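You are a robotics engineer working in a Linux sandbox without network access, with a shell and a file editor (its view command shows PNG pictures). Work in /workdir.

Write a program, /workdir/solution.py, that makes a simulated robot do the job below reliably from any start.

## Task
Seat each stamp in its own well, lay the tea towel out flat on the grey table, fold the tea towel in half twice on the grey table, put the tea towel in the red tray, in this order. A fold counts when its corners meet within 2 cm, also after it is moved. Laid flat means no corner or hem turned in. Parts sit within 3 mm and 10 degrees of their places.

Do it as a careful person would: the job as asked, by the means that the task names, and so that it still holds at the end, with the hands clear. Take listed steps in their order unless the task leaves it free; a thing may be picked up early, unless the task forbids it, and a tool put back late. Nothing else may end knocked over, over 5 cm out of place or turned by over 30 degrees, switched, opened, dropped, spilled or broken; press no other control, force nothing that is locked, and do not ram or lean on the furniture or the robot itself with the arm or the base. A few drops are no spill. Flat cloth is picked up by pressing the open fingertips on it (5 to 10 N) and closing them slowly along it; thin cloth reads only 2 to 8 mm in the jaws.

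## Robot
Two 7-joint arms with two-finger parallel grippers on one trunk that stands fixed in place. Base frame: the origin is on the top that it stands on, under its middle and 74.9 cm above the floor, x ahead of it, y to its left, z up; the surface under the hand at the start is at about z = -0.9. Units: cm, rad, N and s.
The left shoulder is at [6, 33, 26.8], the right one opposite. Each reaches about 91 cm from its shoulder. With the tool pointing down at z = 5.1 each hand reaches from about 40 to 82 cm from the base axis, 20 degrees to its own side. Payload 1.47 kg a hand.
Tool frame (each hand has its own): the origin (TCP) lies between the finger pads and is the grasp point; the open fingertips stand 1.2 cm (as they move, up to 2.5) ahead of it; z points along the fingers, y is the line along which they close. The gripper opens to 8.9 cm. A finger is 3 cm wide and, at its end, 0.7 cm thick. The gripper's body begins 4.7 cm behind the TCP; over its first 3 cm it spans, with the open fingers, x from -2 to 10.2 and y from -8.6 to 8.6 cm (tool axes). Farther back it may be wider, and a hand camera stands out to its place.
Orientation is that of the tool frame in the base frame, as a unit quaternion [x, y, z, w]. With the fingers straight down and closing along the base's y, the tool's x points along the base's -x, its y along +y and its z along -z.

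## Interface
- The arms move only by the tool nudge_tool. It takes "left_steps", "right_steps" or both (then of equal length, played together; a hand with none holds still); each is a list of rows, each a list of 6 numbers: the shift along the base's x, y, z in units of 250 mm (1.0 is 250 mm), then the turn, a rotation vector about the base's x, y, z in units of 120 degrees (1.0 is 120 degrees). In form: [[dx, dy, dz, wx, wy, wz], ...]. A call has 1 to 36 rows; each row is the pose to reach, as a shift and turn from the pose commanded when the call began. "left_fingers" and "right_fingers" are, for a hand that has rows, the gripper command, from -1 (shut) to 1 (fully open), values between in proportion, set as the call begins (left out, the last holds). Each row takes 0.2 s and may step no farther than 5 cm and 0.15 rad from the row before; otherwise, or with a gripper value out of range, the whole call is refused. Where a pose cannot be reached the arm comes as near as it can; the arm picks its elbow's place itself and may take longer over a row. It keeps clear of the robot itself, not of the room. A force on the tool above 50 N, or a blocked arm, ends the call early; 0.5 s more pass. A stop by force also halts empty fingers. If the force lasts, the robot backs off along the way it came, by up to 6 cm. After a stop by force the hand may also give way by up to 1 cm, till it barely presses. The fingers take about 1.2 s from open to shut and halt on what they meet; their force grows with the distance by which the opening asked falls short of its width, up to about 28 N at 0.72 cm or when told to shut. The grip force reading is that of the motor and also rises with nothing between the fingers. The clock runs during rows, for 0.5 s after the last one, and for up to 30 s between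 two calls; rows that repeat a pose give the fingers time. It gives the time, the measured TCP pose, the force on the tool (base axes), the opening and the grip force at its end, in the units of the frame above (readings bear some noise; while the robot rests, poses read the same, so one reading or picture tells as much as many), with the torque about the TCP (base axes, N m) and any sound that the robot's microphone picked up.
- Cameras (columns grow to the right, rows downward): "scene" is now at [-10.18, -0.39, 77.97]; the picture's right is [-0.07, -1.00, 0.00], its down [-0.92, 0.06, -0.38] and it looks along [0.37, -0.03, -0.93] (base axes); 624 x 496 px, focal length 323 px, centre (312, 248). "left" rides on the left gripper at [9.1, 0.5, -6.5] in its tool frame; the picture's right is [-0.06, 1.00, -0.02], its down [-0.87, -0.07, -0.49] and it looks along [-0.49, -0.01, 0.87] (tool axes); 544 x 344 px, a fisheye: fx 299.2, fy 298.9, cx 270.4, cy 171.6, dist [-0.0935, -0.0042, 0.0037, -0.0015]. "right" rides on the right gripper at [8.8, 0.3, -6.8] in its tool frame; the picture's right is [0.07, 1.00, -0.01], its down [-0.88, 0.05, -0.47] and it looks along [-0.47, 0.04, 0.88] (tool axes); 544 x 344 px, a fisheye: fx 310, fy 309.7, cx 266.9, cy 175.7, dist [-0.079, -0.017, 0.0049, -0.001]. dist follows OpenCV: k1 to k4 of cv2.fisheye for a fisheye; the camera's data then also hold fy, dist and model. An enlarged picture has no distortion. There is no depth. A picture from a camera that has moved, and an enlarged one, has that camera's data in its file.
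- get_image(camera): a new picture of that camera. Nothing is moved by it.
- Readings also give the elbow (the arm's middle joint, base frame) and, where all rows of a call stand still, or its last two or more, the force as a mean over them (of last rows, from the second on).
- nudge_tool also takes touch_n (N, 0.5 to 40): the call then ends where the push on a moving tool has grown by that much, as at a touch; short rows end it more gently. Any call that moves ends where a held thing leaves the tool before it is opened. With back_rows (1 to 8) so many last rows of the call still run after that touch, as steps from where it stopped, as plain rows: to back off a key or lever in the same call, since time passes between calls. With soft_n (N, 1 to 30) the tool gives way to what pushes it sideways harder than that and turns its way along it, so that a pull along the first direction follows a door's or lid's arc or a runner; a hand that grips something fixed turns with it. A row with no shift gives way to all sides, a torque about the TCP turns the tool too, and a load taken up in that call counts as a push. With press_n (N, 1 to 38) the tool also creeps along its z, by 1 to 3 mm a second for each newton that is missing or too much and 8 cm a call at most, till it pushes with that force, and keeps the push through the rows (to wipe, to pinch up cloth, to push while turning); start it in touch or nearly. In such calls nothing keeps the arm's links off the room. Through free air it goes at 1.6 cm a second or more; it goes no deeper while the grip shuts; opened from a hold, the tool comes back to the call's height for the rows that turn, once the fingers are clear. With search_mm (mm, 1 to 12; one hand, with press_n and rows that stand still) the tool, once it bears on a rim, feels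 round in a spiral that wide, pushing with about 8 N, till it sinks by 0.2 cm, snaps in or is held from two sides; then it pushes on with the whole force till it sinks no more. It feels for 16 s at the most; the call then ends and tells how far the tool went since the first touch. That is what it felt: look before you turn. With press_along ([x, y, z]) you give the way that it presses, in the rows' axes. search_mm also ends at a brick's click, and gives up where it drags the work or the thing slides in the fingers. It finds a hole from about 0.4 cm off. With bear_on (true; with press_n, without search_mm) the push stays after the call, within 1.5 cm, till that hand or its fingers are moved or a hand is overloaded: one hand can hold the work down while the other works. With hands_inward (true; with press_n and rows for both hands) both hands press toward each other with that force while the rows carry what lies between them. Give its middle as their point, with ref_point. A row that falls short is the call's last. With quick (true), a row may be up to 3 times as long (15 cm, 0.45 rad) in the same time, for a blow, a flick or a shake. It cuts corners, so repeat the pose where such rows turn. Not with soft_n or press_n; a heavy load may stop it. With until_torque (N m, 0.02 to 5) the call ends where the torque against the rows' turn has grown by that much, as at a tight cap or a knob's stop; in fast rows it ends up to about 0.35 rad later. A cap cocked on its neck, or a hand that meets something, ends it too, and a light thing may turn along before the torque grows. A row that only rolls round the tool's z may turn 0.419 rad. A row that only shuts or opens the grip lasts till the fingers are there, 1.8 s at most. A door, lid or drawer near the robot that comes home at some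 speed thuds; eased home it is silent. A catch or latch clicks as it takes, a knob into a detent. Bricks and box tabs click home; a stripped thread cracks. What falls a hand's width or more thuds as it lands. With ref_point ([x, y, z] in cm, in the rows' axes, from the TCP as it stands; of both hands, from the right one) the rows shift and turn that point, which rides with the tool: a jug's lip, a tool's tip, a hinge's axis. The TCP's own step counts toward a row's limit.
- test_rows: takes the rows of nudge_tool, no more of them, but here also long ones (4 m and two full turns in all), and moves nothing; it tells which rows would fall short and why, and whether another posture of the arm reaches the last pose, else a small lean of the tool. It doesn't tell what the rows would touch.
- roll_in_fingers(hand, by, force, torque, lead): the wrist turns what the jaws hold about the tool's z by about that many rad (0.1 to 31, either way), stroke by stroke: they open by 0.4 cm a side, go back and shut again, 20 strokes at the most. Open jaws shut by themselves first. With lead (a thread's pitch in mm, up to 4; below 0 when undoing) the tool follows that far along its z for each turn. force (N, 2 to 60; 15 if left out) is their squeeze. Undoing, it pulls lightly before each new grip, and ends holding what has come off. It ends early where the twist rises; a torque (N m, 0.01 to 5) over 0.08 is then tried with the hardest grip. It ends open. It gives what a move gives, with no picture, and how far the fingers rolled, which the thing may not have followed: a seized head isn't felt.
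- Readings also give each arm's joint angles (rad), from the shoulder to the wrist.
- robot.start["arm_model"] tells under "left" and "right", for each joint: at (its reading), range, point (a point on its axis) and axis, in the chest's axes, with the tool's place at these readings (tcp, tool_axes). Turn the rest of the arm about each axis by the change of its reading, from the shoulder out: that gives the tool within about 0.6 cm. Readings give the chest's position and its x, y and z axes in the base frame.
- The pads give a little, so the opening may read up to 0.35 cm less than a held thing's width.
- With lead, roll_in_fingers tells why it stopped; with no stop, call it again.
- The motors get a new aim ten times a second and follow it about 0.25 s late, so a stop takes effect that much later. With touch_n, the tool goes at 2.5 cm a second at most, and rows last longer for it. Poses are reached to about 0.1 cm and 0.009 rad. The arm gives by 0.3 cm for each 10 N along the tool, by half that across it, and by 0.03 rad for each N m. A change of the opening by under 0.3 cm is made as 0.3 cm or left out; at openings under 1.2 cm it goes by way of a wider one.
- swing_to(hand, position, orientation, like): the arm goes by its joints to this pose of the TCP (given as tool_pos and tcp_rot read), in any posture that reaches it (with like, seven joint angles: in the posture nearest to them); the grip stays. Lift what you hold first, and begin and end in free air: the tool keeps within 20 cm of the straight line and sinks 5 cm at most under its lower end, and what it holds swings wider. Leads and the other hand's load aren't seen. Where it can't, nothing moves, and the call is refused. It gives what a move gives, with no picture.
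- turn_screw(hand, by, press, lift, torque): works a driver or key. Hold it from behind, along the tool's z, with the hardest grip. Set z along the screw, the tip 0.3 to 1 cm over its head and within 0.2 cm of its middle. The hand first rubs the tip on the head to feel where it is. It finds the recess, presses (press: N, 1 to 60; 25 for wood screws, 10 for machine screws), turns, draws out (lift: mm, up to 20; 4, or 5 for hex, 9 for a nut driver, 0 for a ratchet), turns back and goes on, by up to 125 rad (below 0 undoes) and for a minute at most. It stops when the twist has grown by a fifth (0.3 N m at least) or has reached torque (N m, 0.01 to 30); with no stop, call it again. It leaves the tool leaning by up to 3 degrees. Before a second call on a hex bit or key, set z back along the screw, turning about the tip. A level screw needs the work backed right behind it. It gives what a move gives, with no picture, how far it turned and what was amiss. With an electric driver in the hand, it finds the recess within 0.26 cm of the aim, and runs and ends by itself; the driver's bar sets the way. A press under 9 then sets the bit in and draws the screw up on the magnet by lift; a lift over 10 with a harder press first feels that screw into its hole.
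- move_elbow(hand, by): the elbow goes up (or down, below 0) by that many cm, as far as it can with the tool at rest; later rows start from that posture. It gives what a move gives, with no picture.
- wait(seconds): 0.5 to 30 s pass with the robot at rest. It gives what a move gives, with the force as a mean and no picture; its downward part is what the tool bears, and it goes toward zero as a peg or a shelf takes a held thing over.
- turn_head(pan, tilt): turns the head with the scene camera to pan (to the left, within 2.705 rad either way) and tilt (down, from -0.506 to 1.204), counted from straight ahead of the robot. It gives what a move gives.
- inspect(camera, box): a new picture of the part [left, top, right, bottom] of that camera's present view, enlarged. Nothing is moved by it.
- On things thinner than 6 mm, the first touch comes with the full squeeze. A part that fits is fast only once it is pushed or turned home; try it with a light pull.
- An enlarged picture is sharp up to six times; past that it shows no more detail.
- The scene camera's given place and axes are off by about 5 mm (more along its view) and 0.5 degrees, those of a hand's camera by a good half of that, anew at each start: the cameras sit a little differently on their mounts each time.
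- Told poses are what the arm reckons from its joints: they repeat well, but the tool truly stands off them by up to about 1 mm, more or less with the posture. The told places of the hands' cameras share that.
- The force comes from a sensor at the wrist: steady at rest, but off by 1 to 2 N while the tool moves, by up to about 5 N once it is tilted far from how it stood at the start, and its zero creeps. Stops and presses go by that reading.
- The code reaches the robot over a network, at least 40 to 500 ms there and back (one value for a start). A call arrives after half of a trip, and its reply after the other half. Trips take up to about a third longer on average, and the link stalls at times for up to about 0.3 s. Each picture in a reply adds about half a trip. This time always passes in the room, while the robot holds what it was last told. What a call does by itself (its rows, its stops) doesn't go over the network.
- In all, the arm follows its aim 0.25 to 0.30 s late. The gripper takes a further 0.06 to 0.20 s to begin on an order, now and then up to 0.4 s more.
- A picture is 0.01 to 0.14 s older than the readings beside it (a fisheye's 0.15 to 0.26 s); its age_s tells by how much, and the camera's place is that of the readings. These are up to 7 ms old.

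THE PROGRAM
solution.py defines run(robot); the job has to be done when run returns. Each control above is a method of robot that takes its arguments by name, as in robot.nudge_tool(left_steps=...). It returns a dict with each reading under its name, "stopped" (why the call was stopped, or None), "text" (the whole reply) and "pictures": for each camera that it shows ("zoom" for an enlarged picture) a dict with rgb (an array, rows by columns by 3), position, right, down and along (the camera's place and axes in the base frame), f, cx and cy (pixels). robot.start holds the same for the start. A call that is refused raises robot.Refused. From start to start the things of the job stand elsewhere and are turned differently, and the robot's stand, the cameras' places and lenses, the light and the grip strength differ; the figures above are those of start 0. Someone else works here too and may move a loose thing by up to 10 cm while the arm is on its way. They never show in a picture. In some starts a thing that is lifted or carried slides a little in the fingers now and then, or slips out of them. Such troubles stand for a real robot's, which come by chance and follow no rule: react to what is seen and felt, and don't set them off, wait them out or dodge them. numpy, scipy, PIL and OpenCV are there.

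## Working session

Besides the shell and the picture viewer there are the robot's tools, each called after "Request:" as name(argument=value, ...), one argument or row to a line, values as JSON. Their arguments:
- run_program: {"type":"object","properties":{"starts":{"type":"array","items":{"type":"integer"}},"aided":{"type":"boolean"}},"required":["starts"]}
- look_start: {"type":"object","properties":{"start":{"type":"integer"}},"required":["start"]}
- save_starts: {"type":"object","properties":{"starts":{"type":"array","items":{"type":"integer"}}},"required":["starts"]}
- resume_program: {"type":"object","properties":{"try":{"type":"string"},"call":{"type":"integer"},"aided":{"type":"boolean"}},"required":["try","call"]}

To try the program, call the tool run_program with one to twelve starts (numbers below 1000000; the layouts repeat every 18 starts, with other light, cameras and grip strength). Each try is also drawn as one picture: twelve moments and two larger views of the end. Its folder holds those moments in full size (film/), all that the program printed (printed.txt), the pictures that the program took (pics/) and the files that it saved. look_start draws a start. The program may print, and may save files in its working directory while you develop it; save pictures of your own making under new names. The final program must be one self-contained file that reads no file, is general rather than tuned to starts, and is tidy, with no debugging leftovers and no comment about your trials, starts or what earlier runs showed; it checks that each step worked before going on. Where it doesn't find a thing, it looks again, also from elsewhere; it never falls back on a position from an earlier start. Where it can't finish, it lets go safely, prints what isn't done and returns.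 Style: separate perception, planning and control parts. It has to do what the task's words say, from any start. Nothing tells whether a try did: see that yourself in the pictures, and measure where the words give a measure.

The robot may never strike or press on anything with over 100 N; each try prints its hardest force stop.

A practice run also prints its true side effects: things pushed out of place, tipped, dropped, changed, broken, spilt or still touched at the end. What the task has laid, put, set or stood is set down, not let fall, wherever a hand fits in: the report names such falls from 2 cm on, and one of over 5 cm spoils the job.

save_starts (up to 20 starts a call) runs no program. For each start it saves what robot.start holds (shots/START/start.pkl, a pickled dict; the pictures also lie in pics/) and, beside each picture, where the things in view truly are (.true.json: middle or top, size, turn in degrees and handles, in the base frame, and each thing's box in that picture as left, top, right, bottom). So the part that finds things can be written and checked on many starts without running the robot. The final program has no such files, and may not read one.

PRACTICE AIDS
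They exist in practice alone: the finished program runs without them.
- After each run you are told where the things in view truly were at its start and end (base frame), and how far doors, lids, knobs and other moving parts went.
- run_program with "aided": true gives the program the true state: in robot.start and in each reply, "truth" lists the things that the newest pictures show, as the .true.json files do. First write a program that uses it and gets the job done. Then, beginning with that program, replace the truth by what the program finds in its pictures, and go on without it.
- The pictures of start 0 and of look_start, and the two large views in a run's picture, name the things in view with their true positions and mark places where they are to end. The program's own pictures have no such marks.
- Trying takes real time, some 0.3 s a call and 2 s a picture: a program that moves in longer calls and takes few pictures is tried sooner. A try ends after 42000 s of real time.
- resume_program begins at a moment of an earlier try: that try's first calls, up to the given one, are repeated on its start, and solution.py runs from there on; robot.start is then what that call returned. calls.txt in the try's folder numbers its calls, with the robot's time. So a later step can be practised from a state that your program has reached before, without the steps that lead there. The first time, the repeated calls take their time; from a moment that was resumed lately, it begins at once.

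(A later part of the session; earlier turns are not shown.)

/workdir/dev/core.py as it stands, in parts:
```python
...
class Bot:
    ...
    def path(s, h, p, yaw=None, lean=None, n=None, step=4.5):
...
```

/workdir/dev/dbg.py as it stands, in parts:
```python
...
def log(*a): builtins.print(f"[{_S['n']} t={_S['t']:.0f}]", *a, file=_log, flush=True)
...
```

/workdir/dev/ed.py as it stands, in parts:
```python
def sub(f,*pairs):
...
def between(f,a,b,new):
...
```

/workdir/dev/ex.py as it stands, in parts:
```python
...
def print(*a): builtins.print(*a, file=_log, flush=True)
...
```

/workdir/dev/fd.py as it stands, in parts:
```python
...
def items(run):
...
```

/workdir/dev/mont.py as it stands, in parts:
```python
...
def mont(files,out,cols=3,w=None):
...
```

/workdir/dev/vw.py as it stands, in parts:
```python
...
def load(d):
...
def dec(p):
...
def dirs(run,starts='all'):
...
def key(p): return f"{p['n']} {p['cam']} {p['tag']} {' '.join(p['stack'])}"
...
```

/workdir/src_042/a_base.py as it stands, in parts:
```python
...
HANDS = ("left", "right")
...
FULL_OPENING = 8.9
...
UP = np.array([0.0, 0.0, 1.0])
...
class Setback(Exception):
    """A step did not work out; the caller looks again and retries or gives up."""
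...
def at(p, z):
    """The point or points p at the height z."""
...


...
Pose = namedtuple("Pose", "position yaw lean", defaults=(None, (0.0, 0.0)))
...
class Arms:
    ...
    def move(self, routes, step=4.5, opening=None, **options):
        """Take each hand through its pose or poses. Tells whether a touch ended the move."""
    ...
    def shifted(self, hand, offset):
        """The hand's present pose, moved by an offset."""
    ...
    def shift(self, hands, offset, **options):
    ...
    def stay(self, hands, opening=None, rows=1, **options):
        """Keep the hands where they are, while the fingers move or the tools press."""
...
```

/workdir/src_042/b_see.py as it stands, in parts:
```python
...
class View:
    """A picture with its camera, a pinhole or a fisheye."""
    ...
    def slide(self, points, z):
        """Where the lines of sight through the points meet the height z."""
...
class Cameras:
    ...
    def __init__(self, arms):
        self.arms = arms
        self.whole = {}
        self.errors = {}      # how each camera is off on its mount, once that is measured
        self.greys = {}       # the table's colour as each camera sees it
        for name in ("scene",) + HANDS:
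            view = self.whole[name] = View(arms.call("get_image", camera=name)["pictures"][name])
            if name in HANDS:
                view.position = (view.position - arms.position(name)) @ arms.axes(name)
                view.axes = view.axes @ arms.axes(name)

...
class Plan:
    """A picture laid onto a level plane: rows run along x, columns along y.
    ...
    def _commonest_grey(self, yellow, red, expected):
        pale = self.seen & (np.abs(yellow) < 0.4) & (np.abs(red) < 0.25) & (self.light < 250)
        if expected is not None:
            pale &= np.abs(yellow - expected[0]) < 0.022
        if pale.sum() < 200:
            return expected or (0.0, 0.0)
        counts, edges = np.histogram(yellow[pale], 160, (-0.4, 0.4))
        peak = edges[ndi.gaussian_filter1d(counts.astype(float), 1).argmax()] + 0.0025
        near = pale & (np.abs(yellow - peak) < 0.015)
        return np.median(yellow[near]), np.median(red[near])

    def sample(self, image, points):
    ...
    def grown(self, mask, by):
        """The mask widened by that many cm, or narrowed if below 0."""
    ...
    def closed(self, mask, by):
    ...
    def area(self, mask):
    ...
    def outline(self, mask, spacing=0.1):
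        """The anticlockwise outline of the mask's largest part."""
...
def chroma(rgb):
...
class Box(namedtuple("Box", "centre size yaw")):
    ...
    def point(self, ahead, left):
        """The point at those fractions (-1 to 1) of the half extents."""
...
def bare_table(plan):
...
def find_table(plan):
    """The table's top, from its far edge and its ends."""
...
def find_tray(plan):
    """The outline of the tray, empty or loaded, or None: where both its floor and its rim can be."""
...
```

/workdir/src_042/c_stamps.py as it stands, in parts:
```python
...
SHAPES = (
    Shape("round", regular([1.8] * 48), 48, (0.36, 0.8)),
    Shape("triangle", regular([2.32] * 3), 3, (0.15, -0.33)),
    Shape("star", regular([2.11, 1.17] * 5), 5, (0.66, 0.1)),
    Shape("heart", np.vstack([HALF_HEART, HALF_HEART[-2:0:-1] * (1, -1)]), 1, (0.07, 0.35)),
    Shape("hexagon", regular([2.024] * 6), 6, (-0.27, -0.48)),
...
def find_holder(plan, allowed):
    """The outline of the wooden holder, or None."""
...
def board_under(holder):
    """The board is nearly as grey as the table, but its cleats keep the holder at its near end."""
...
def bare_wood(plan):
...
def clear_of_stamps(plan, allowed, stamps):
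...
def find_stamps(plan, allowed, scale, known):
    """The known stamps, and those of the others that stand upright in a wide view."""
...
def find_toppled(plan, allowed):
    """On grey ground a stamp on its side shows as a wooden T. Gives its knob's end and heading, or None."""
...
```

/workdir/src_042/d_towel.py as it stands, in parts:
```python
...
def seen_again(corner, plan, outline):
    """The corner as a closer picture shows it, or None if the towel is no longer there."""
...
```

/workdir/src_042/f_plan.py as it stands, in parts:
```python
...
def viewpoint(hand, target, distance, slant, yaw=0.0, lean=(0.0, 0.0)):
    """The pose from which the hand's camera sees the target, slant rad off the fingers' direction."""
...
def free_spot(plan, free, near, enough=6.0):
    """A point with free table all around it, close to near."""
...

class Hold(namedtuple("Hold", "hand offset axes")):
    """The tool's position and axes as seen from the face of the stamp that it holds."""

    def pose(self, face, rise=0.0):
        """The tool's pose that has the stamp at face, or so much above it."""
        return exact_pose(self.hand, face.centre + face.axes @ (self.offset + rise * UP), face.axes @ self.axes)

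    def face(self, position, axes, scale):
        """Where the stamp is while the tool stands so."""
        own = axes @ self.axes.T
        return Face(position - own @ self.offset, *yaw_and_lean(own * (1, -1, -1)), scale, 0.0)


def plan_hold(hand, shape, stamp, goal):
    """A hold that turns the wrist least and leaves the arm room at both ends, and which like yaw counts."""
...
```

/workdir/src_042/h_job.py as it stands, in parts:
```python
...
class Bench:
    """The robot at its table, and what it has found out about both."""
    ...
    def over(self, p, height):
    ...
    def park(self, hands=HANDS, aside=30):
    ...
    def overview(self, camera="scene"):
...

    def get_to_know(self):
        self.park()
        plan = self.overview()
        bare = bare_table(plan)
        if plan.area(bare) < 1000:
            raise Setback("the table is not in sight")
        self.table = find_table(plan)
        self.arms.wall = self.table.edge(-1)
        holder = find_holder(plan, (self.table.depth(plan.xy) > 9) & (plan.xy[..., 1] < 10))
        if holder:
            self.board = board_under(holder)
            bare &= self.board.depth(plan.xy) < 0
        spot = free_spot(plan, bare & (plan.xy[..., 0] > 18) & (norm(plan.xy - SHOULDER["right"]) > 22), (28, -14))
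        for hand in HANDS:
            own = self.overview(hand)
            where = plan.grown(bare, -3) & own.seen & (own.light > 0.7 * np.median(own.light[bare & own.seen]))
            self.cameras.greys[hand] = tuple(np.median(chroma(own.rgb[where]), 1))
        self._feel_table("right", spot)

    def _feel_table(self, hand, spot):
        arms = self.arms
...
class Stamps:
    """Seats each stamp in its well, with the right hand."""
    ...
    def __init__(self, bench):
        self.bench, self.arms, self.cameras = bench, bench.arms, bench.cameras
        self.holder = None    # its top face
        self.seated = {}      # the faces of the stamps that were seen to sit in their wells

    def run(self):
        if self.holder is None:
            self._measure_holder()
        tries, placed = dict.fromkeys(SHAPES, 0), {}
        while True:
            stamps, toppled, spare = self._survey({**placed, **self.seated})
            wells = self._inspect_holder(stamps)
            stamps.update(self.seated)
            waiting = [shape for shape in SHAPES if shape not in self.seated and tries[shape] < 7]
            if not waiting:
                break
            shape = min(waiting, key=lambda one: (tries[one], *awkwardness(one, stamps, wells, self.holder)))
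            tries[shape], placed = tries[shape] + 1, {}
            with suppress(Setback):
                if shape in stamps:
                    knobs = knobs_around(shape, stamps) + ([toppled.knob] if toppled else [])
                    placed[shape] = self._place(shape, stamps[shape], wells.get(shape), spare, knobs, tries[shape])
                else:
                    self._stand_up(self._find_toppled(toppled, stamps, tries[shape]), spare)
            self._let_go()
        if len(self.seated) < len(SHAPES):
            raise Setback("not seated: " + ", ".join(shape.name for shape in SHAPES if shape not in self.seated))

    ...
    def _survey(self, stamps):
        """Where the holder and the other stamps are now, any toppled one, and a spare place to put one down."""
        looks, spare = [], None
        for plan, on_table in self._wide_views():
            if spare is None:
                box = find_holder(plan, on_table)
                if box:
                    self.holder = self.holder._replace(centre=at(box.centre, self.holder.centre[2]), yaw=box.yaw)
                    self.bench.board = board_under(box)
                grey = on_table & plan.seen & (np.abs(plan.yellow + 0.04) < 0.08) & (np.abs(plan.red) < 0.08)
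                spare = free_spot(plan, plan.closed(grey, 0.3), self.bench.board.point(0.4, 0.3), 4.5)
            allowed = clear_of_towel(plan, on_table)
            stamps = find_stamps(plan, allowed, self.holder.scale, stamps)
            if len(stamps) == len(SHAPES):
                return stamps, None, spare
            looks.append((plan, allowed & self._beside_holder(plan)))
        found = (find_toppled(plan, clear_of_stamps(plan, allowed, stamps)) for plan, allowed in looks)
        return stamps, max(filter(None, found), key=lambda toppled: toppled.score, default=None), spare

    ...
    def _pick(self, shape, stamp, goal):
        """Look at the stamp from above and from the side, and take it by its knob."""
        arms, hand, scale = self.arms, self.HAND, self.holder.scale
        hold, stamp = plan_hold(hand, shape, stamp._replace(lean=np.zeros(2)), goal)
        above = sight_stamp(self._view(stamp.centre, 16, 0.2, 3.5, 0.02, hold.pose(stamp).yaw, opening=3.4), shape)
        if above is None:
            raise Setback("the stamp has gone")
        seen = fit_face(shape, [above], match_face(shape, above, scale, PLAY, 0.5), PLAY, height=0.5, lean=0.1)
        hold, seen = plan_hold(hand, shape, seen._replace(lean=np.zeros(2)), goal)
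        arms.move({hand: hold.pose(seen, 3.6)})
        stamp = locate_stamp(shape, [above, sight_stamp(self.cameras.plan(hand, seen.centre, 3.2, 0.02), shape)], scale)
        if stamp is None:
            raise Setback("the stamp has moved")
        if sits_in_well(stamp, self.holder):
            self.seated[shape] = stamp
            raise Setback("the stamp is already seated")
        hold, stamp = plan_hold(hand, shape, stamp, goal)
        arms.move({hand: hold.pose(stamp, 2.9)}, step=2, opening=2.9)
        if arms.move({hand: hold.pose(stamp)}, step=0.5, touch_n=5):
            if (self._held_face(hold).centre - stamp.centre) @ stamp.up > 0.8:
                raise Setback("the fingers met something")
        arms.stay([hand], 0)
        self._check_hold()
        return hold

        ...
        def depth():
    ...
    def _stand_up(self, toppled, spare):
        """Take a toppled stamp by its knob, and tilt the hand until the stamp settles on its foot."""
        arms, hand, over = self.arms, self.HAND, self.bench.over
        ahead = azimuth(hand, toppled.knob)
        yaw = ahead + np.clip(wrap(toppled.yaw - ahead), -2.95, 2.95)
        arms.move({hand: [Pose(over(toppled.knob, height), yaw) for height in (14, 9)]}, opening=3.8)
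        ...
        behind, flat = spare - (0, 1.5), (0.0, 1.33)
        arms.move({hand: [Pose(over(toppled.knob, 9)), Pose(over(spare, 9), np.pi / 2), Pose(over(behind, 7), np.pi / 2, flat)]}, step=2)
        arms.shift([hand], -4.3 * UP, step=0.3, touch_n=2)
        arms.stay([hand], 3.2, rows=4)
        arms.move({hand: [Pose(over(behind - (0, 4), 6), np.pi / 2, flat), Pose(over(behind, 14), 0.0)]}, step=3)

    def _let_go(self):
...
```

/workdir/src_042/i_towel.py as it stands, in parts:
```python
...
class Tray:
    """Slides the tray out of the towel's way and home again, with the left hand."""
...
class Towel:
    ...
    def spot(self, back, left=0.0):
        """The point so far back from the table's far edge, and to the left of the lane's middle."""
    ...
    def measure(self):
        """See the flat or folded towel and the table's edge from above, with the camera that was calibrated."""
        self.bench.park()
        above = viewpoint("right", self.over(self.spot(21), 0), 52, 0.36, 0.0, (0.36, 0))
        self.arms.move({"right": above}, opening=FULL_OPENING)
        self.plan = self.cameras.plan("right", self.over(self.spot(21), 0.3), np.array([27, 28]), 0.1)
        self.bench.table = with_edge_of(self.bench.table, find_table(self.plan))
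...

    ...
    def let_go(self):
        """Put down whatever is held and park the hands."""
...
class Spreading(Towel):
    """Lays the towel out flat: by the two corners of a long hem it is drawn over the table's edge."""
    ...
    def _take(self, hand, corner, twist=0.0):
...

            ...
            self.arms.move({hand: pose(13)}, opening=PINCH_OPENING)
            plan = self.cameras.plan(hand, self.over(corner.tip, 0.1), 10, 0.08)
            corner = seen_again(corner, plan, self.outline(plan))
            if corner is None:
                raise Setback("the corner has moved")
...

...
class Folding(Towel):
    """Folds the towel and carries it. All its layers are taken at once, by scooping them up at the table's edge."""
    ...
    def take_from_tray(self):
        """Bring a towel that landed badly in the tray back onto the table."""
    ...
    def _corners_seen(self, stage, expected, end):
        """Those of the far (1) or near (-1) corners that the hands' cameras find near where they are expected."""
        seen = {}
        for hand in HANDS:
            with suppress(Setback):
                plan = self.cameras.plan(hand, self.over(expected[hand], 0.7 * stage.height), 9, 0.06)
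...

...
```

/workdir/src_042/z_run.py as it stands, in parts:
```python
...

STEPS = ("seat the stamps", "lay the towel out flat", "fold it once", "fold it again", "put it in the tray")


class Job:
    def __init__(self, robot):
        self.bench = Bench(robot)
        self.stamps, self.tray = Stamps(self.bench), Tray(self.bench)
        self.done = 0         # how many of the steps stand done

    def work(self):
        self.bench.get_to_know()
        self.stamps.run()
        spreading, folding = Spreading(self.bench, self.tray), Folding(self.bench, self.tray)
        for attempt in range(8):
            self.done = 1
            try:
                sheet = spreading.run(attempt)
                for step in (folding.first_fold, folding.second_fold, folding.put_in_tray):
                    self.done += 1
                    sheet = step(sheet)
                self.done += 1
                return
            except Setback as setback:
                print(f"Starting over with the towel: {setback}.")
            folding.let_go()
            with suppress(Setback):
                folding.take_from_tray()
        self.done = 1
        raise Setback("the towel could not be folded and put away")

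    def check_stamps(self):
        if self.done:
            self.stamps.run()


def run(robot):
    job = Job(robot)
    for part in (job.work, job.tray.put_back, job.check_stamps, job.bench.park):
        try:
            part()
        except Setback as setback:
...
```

```bash
cd /workdir && cat dev/ed.py dev/e23.py && cat > /tmp/p.py <<'E'
import sys; sys.path.insert(0,'dev')
from ed import *
sub('src/b_see.py','(np.abs(yellow) < 0.4) & (np.abs(red) < 0.25) & (self.light < 250)','(np.abs(yellow) < 0.6) & (np.abs(red) < 0.45) & (self.light < 250)',
'''            pale &= np.abs(yellow - expected[0]) < 0.022''','''            pale &= (np.abs(yellow - expected[0]) < 0.022) & (np.abs(red - expected[1]) < 0.15)''',
'np.histogram(yellow[pale], 160, (-0.4, 0.4))','np.histogram(yellow[pale], 240, (-0.6, 0.6))',
'''        self.greys = {}       # the table's colour as each camera sees it
''','''        self.greys = {}       # the table's colour as each camera sees it
        self.dazzled = set()  # the cameras to which the table is as white as the towel
''')
between('src/h_job.py','    def get_to_know(self):','        self.table = find_table(plan)','''    def get_to_know(self):
        for aside in (30, 45, 20):
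            self.park(aside=aside)
            plan = self.overview()
            bare = bare_table(plan)
            if plan.area(bare) > 1000:
                break
        else:
            raise Setback("the table is not in sight")
''')
sub('src/h_job.py','''            self.cameras.greys[hand] = tuple(np.median(chroma(own.rgb[where]), 1))
''','''            self.cameras.greys[hand] = tuple(np.median(chroma(own.rgb[where]), 1))
            if np.median(own.light[where]) > 244:
                self.cameras.dazzled.add(hand)
''',
'''        self.seated = {}      # the faces of the stamps that were seen to sit in their wells
''','''        self.seated = {}      # the faces of the stamps that were seen to sit in their wells
        self.doubts = dict.fromkeys(SHAPES, 0)      # how often in a row a close look has not shown it upright
''',
'''                else:
                    self._stand_up(''','''                else:
                    self.doubts[shape] = 0
                    self._stand_up(''',
'''                grey = on_table & plan.seen & (np.abs(plan.yellow + 0.04) < 0.08) & (np.abs(plan.red) < 0.08)
                spare = free_spot(plan, plan.closed(grey, 0.3), self.bench.board.point(0.4, 0.3), 4.5)
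''','''                spare = spare_place(plan, on_table, self.bench.board.point(0.4, 0.3))
''',
'''            stamps = find_stamps(plan, allowed, self.holder.scale, stamps)
''','''            found = find_stamps(plan, allowed, self.holder.scale, stamps)
            stamps = {shape: face for shape, face in found.items() if self.doubts[shape] < 2}
''',
'''        found = (find_toppled(plan, clear_of_stamps(plan, allowed, stamps)) for plan, allowed in looks)
        return stamps, max(filter(None, found),''','''        glimpses = (find_toppled(plan, clear_of_stamps(plan, allowed, stamps)) for plan, allowed in looks)
        return stamps, max(filter(None, glimpses),''',
'''        hold, stamp = plan_hold(hand, shape, stamp._replace(lean=np.zeros(2)), goal)
        above =''','''        self.doubts[shape] += 1
        hold, stamp = plan_hold(hand, shape, stamp._replace(lean=np.zeros(2)), goal)
        above =''',
'''            raise Setback("the stamp has moved")
''','''            raise Setback("the stamp has moved")
        self.doubts[shape] = 0
''',
'''        arms.move({hand: [Pose(over(toppled.knob, 9)), Pose(over(spare, 9), np.pi / 2), Pose(over(behind, 7), np.pi / 2, flat)]}, step=2)
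        arms.shift([hand], -4.3 * UP, step=0.3, touch_n=2)
        arms.stay([hand], 3.2, rows=4)
        arms.move({hand: [Pose(over(behind - (0, 4), 6), np.pi / 2, flat), Pose(over(behind, 14), 0.0)]}, step=3)
''','''        arms.move({hand: [Pose(over(toppled.knob, 10)), Pose(over(spare, 10), np.pi / 2),
                          Pose(over(behind, 10), np.pi / 2, flat)]}, step=2)
        arms.shift([hand], -7.3 * UP, step=0.3, touch_n=2)
        arms.stay([hand], 3.2, rows=4)
        arms.move({hand: [arms.shifted(hand, np.array([0, -4, up])) for up in (2.5, 7)] + [Pose(over(behind, 14), 0.0)]},
                  step=3)
''')
sub('src/f_plan.py','''class Hold(''','''def spare_place(plan, on_table, near):
    """Free ground for a stamp, with room to its right for a hand that lies on its side."""
    grey = plan.closed(plan.seen & (np.abs(plan.yellow + 0.04) < 0.08) & (np.abs(plan.red) < 0.08), 0.3)
    taken = plan.grown(on_table, -2) & bare_wood(plan)
    beside = sum(plan.sample(taken, plan.xy - (0, by)) for by in (4, 8, 12))
    return free_spot(plan, on_table & grey & (beside == 0), near, 4.5)


class Hold(''')
sub('src/i_towel.py','''        """See the flat or folded towel and the table's edge from above, with the camera that was calibrated."""
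        self.bench.park()
        above = viewpoint("right", self.over(self.spot(21), 0), 52, 0.36, 0.0, (0.36, 0))
        self.arms.move({"right": above}, opening=FULL_OPENING)
        self.plan = self.cameras.plan("right", self.over''','''        """See the flat or folded towel and the table's edge from above, best with the camera that was calibrated."""
        hand = min(("right", "left"), key=lambda one: one in self.cameras.dazzled)
        self.bench.park()
        above = viewpoint(hand, self.over(self.spot(21), 0), 52, 0.36, 0.0, (0.36, 0))
        self.arms.move({hand: above}, opening=FULL_OPENING)
        self.plan = self.cameras.plan(hand, self.over''',
'''            plan = self.cameras.plan(hand, self.over(corner.tip, 0.1), 10, 0.08)
            corner = seen_again(corner, plan, self.outline(plan))
''','''            if hand not in self.cameras.dazzled:
                plan = self.cameras.plan(hand, self.over(corner.tip, 0.1), 10, 0.08)
                corner = seen_again(corner, plan, self.outline(plan))
''',
'''        seen = {}
        for hand in HANDS:
            with suppress''','''        seen = {hand: expected[hand] for hand in self.cameras.dazzled}
        for hand in sorted(expected.keys() - seen.keys()):
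            with suppress''')
E
python3 /tmp/p.py && sed -n 25,50p src/h_job.py
```

```text
def sub(f,*pairs):
    s=open(f).read()
    for a,b in zip(pairs[::2],pairs[1::2]):
        assert s.count(a)==1,(s.count(a),a)
        s=s.replace(a,b)
    open(f,'w').write(s)
def between(f,a,b,new):
    s=open(f).read(); assert s.count(a)==1,(s.count(a),a)
    i=s.index(a); j=s.index(b,i+1) if b else len(s)
    open(f,'w').write(s[:i]+new+s[j:])
# whole job, fewer rounds
_sr = Spreading.run
def _sr2(self, k):
    if k >= 4: raise RuntimeError("enough")
    return _sr(self, k)
Spreading.run = _sr2
        return self.cameras.plan(camera, self.over((38, 0), 0), np.array([34, 70]), 0.25)

    def get_to_know(self):
        for aside in (30, 45, 20):
            self.park(aside=aside)
            plan = self.overview()
            bare = bare_table(plan)
            if plan.area(bare) > 1000:
                break
        else:
            raise Setback("the table is not in sight")
        self.table = find_table(plan)
        self.arms.wall = self.table.edge(-1)
        holder = find_holder(plan, (self.table.depth(plan.xy) > 9) & (plan.xy[..., 1] < 10))
        if holder:
            self.board = board_under(holder)
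            bare &= self.board.depth(plan.xy) < 0
        spot = free_spot(plan, bare & (plan.xy[..., 0] > 18) & (norm(plan.xy - SHOULDER["right"]) > 22), (28, -14))
        for hand in HANDS:
            own = self.overview(hand)
            where = plan.grown(bare, -3) & own.seen & (own.light > 0.7 * np.median(own.light[bare & own.seen]))
            self.cameras.greys[hand] = tuple(np.median(chroma(own.rgb[where]), 1))
            if np.median(own.light[where]) > 244:
                self.cameras.dazzled.add(hand)
        self._feel_table("right", spot)
```

```bash
cd /workdir && cat > /tmp/p.py <<'E'
import sys; sys.path.insert(0,'dev')
from ed import *
sub('src/h_job.py','''            if plan.area(bare) > 1000:
                break
''','''            if plan.area(bare) > 1000:
                break
            self.cameras.greys.clear()
''','if self.doubts[shape] < 2}','if shape in stamps or self.doubts[shape] < 2}')
between('src/z_run.py','STEPS = (',None,'''STEPS = ("seat the stamps", "lay the towel out flat", "fold it once", "fold it again", "put it in the tray")
TROUBLES = (Setback, ValueError, IndexError, cv2.error)      # a picture that shows too little can make a fit fail


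class Job:
    """Takes the steps in their order and keeps track of those that stand done."""

    def __init__(self, robot):
        self.bench = Bench(robot)
        self.stamps, self.tray = Stamps(self.bench), Tray(self.bench)
        self.done = []

    def work(self):
        self.bench.get_to_know()
        self.stamps.run()
        self.done = [STEPS[0]]
        spreading, folding = Spreading(self.bench, self.tray), Folding(self.bench, self.tray)
        for attempt in range(8):
            try:
                sheet = spreading.run(attempt)
                self.done.append(STEPS[1])
                for name, step in zip(STEPS[2:], (folding.first_fold, folding.second_fold, folding.put_in_tray)):
                    sheet = step(sheet)
                    self.done.append(name)
                return
            except TROUBLES as trouble:
                print(f"Starting over with the towel: {trouble}.")
            del self.done[1:]
            folding.let_go()
            with suppress(*TROUBLES):
                folding.take_from_tray()
        raise Setback("the towel could not be folded and put away")

    def check_stamps(self):
        """See that the stamps still sit in their wells."""
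        if self.done:
            self.done.remove(STEPS[0])
            self.stamps.run()
            self.done.append(STEPS[0])


def run(robot):
    job = Job(robot)
    for part in (job.work, job.tray.put_back, job.check_stamps, job.bench.park):
        try:
            part()
        except TROUBLES as trouble:
            print(f"Gave up: {trouble}.")
    undone = [step for step in STEPS if step not in job.done]
    print(f"Not done: {', '.join(undone)}." if undone else "All steps are done.")
''')
E
python3 /tmp/p.py && sh dev/b.sh dev/full.py dev/e23.py && cat dev/full.py | head -70 && cat > dev/t43.py <<'E'
exec(open('dev/lib.py').read())
from vw import *
p=load('runs/042_start73')[0]; pl=Plan(View(dec(p)),at((38,0),0),np.array([34,70]),0.25); print(pl.grey,pl.area(bare_table(pl)),find_table(pl),find_tray(pl))
ims=[]
for d in dirs(41)[:8]:
    p=[p for p in load(d) if re.search('_survey _wide_views',key(p))][0]; v=View(dec(p))
    h,w=v.rgb.shape[:2]; c=v.slide(v.position+np.r_[(np.array([w/2,h/2])-v.centre)/v.focal,1]@v.axes,1.4)
    sc=Plan(View(dec(load(d)[0])),at((38,0),0),np.array([34,70]),0.25); T=find_table(sc)
    pl=Plan(v,c,23,0.1); on=T.depth(pl.xy)>-1; B=board_under(find_holder(pl,on)); s=spare_place(pl,on,B.point(0.4,0.3)); print(s)
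    im=np.uint8(pl.rgb[...,::-1]).copy(); i=np.int32((s-pl.low)/pl.cell); cv2.circle(im,(int(i[1]),int(i[0])),20,(255,0,255),2); ims.append(im[::-1,::-1])
mont(ims,'out/m.png',4)
E
python3 dev/t43.py
```

```text
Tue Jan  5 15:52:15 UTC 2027
# ---- logs for whole runs
def _sb(self, *a):
    Exception.__init__(self, *a); log("SETBACK", *a, [f.name for f in traceback.extract_stack()[-5:-1] if f.name != "g"])
Setback.__init__ = _sb
def wrap_log(cls, name, after=None, before=None):
    f = getattr(cls, name)
    def g(self, *a, **k):
        _S["tag"] = name
        if before: before(self, *a)
        r = f(self, *a, **k)
        if after: after(self, r, *a)
        return r
    setattr(cls, name, g)
def aided(): return bool(_S["truth"])
def spread(s, tag):
    if not aided(): return log(tag)
    s.arms.call("get_image", camera="scene"); t = thing("tea towel"); C = np.array(t["own_corners"])
    log(tag, "d03 d12 d01 d32", [float(norm(C[i] - C[j]).round(1)) for i, j in ((0, 3), (1, 2), (0, 1), (3, 2))], "all", norm(C - C[:, None]).max().round(1), t["lies_open"], "C", C.tolist(), "yaw", round(s.bench.table.yaw, 3), "z", round(s.bench.z, 2))
def jaws(s, hands, tag, reach=8, ahead=2.0):
    _S["tag"] = tag
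    if aided():
        for h in hands: s.cameras.look(h, s.arms.position(h) + ahead * s.arms.axes(h)[:, 2], reach)
def hands_log(s, hands): return [(h[0], (s.arms.position(h) + TIP * s.arms.axes(h)[:, 2]).round(2).tolist(), s.arms.opening(h), s.arms.squeeze(h)) for h in hands]
wrap_log(Bench, "get_to_know", lambda s, r: log("TABLE", round(s.z, 2), s.table))
wrap_log(Stamps, "_pick", lambda s, r, shape, *a: log("PICK", shape.name, s._held_face(r).centre, s.arms.opening("right")))
wrap_log(Stamps, "_seat", lambda s, r, hold, well, *a: log("SEAT", r, s._held_face(hold).centre - well.centre))
def save_state(b):
    with open("state.pkl", "wb") as f: pickle.dump((tuple(b.table), tuple(b.board), b.z, b.cameras.errors, b.cameras.greys), f)
wrap_log(Stamps, "run", lambda s, r: log("STAMPS DONE"))
wrap_log(Stamps, "_measure_holder", lambda s, r: save_state(s.bench))
wrap_log(Towel, "look", lambda s, r, *a: log("LOOK", round(cv2.contourArea(r[0].astype(np.float32))), [(c.tip.round(1).tolist(), round(float(c.score), 2), c.hand[0]) for c in r[1] if c.score > 0.5]))
wrap_log(Towel, "measure", lambda s, r: log("SHEET", r.corners.astype(float).round(1).tolist(), "sides", r.sides, "skew", round(r.skew, 2), "gaps", r.gaps, "dent", round(r.dent, 2)))
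wrap_log(Towel, "pinch", lambda s, r, hands: log("PINCH", r, hands_log(s, hands)))
wrap_log(Spreading, "_stretch", lambda s, r, *a: log("SPAN", round(r, 1)))
wrap_log(Spreading, "_iron", lambda s, r, sheet, c: log("BRUSH", c))
wrap_log(Spreading, "run", lambda s, r, *a: spread(s, "FLAT"))
wrap_log(Tray, "find", lambda s, r: log("TRAY", r.centre, r.size, round(np.degrees(r.yaw), 1), s.load and (s.load.centre - r.centre, s.load.size)))
wrap_log(Tray, "put_back", lambda s, r: spread(s, "HOME"))
wrap_log(Folding, "_scoop", lambda s, r, *a: (log("SCOOP", hands_log(s, HANDS)), spread(s, "scooped"), _S.get("pics") and jaws(s, HANDS, "scooped")), lambda s, sc: log("LEAN", round(sc.lean, 2)))
def seen_log(s, r, stage, expected, end):
    yaw = s.bench.table.yaw
    if len(r) < 2: log("HOVER failed", end, list(r))
    C = np.array(thing("tea towel")["own_corners"])[:, :2] if aided() else np.zeros((0, 2))
    log("SEEN", end, [(turned(r[h] - expected[h], -yaw).round(1).tolist(), [turned(c - r[h], -yaw).round(1).tolist() for c in C if norm(c - r[h]) < 5]) for h in r])
wrap_log(Folding, "_corners_seen", seen_log)
wrap_log(Folding, "_release", lambda s, r, *a: (spread(s, "released"), jaws(s, HANDS, "released", 8, 7)), lambda s, *a: (log("FEET", hands_log(s, HANDS)), spread(s, "placed"), jaws(s, HANDS, "placed")))
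if hasattr(Folding, "_lay_lip"): wrap_log(Folding, "_lay_lip", lambda s, r, *a: spread(s, "laid"))
wrap_log(Folding, "first_fold", lambda s, r, *a: spread(s, "FOLD1"))
wrap_log(Folding, "second_fold", lambda s, r, *a: spread(s, "FOLD2"))
wrap_log(Folding, "_check_load", None, lambda s: spread(s, "LOADED"))
_run0 = run
def run(robot):
    try: _run0(robot); log("END")
    except Exception as e: log("END", repr(e), traceback.format_exc()[-700:])
(np.float32(0.34258795), np.float32(0.26371098)) 4780.6875 Box(centre=array([19.19, -0.71]), size=array([ 79.  , 132.88]), yaw=np.float64(0.004000000000000281)) Box(centre=array([38.23, 31.57]), size=array([26.78, 23.91]), yaw=np.float64(-0.01075237974314042))
[ 57.05 -41.42]
[ 47.82 -36.05]
[ 44.97 -50.4 ]
[ 44.17 -29.59]
[ 56.51 -49.39]
[ 47.96 -36.04]
[ 46.45 -49.36]
[ 49.27 -52.13]
```

View /workdir/out/m.png

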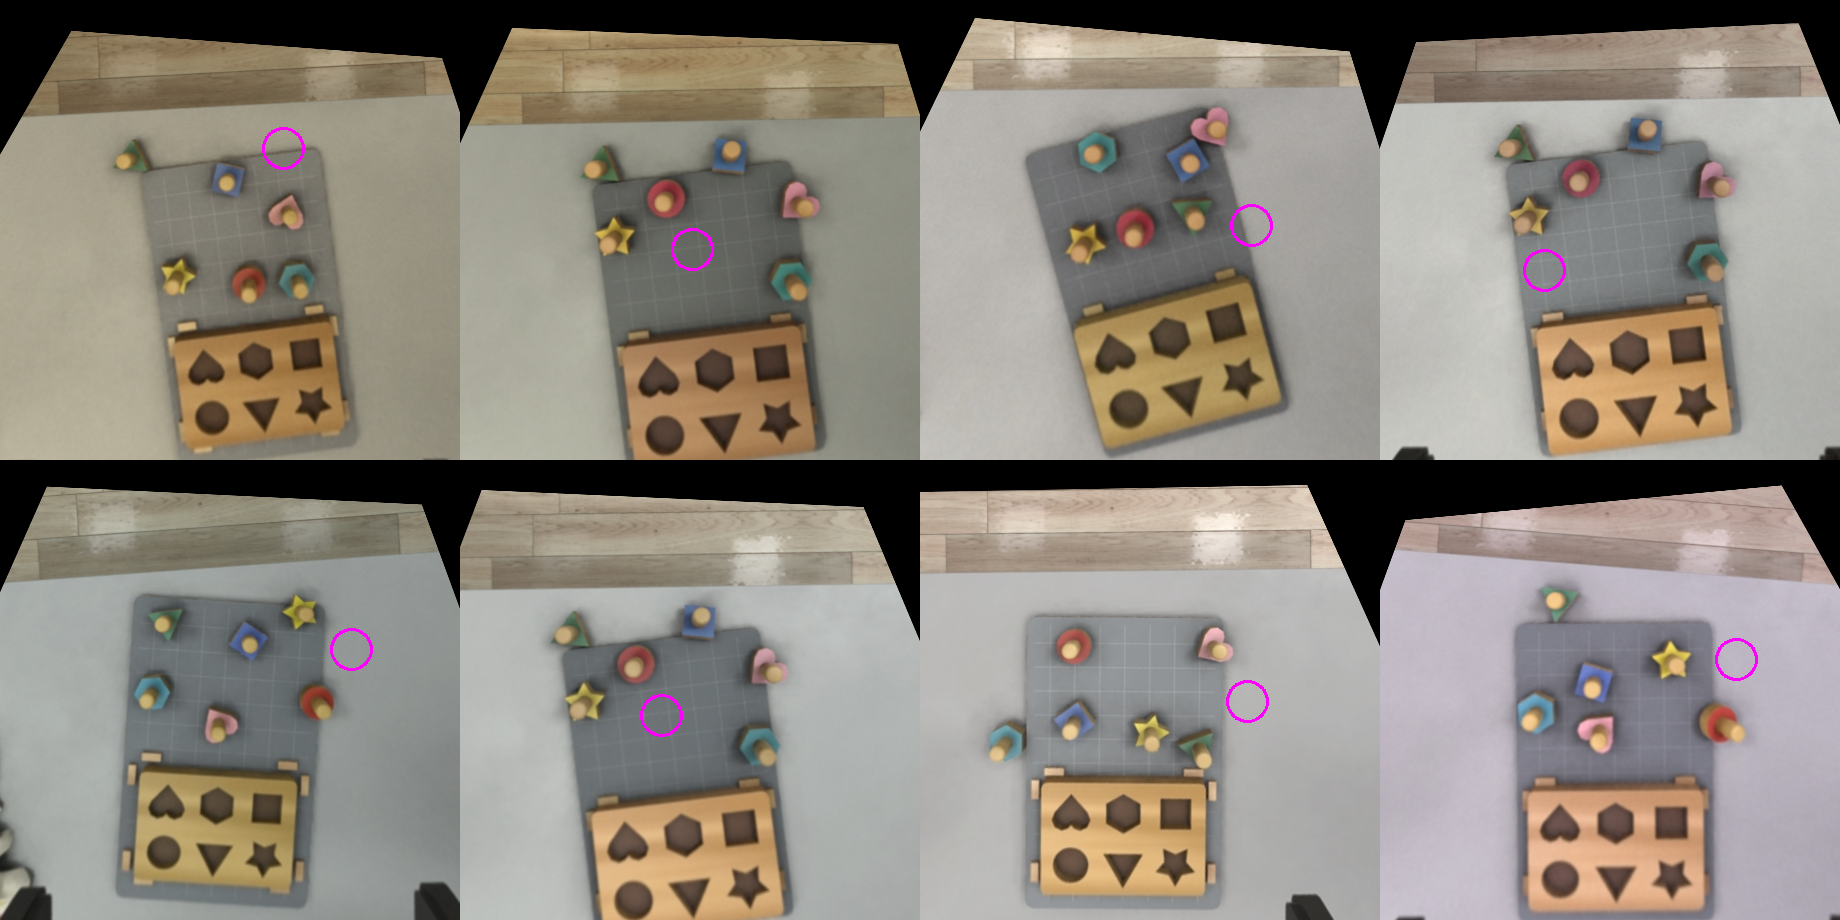

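```bash
cd /workdir && cat > /tmp/p.py <<'E'
import sys; sys.path.insert(0,'dev')
from ed import *
sub('src/f_plan.py','''    taken = plan.grown(on_table, -2) & bare_wood(plan)
    beside = sum(plan.sample(taken, plan.xy - (0, by)) for by in (4, 8, 12))
    return free_spot(plan, on_table & grey & (beside == 0), near, 4.5)
''','''    inside = plan.grown(on_table, -5)
    beside = sum(plan.sample(inside & bare_wood(plan), plan.xy - (0, by)) for by in (4, 8, 12))
    return free_spot(plan, inside & grey & (beside == 0), near, 4.5)
''')
sub('dev/full.py','log("TABLE", round(s.z, 2), s.table)','log("TABLE", round(s.z, 2), s.table, s.cameras.dazzled)')
E
python3 /tmp/p.py && python3 dev/t43.py | tail -8 | tr '\n' ' '; sh dev/b.sh dev/full.py dev/e23.py
```

```text
[ 47.65 -47.62] [ 47.82 -36.05] [ 44.97 -50.4 ] [ 44.17 -29.59] [ 56.51 -49.39] [ 47.96 -36.04] [ 46.45 -49.36] [ 50.07 -21.83] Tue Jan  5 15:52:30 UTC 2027
```

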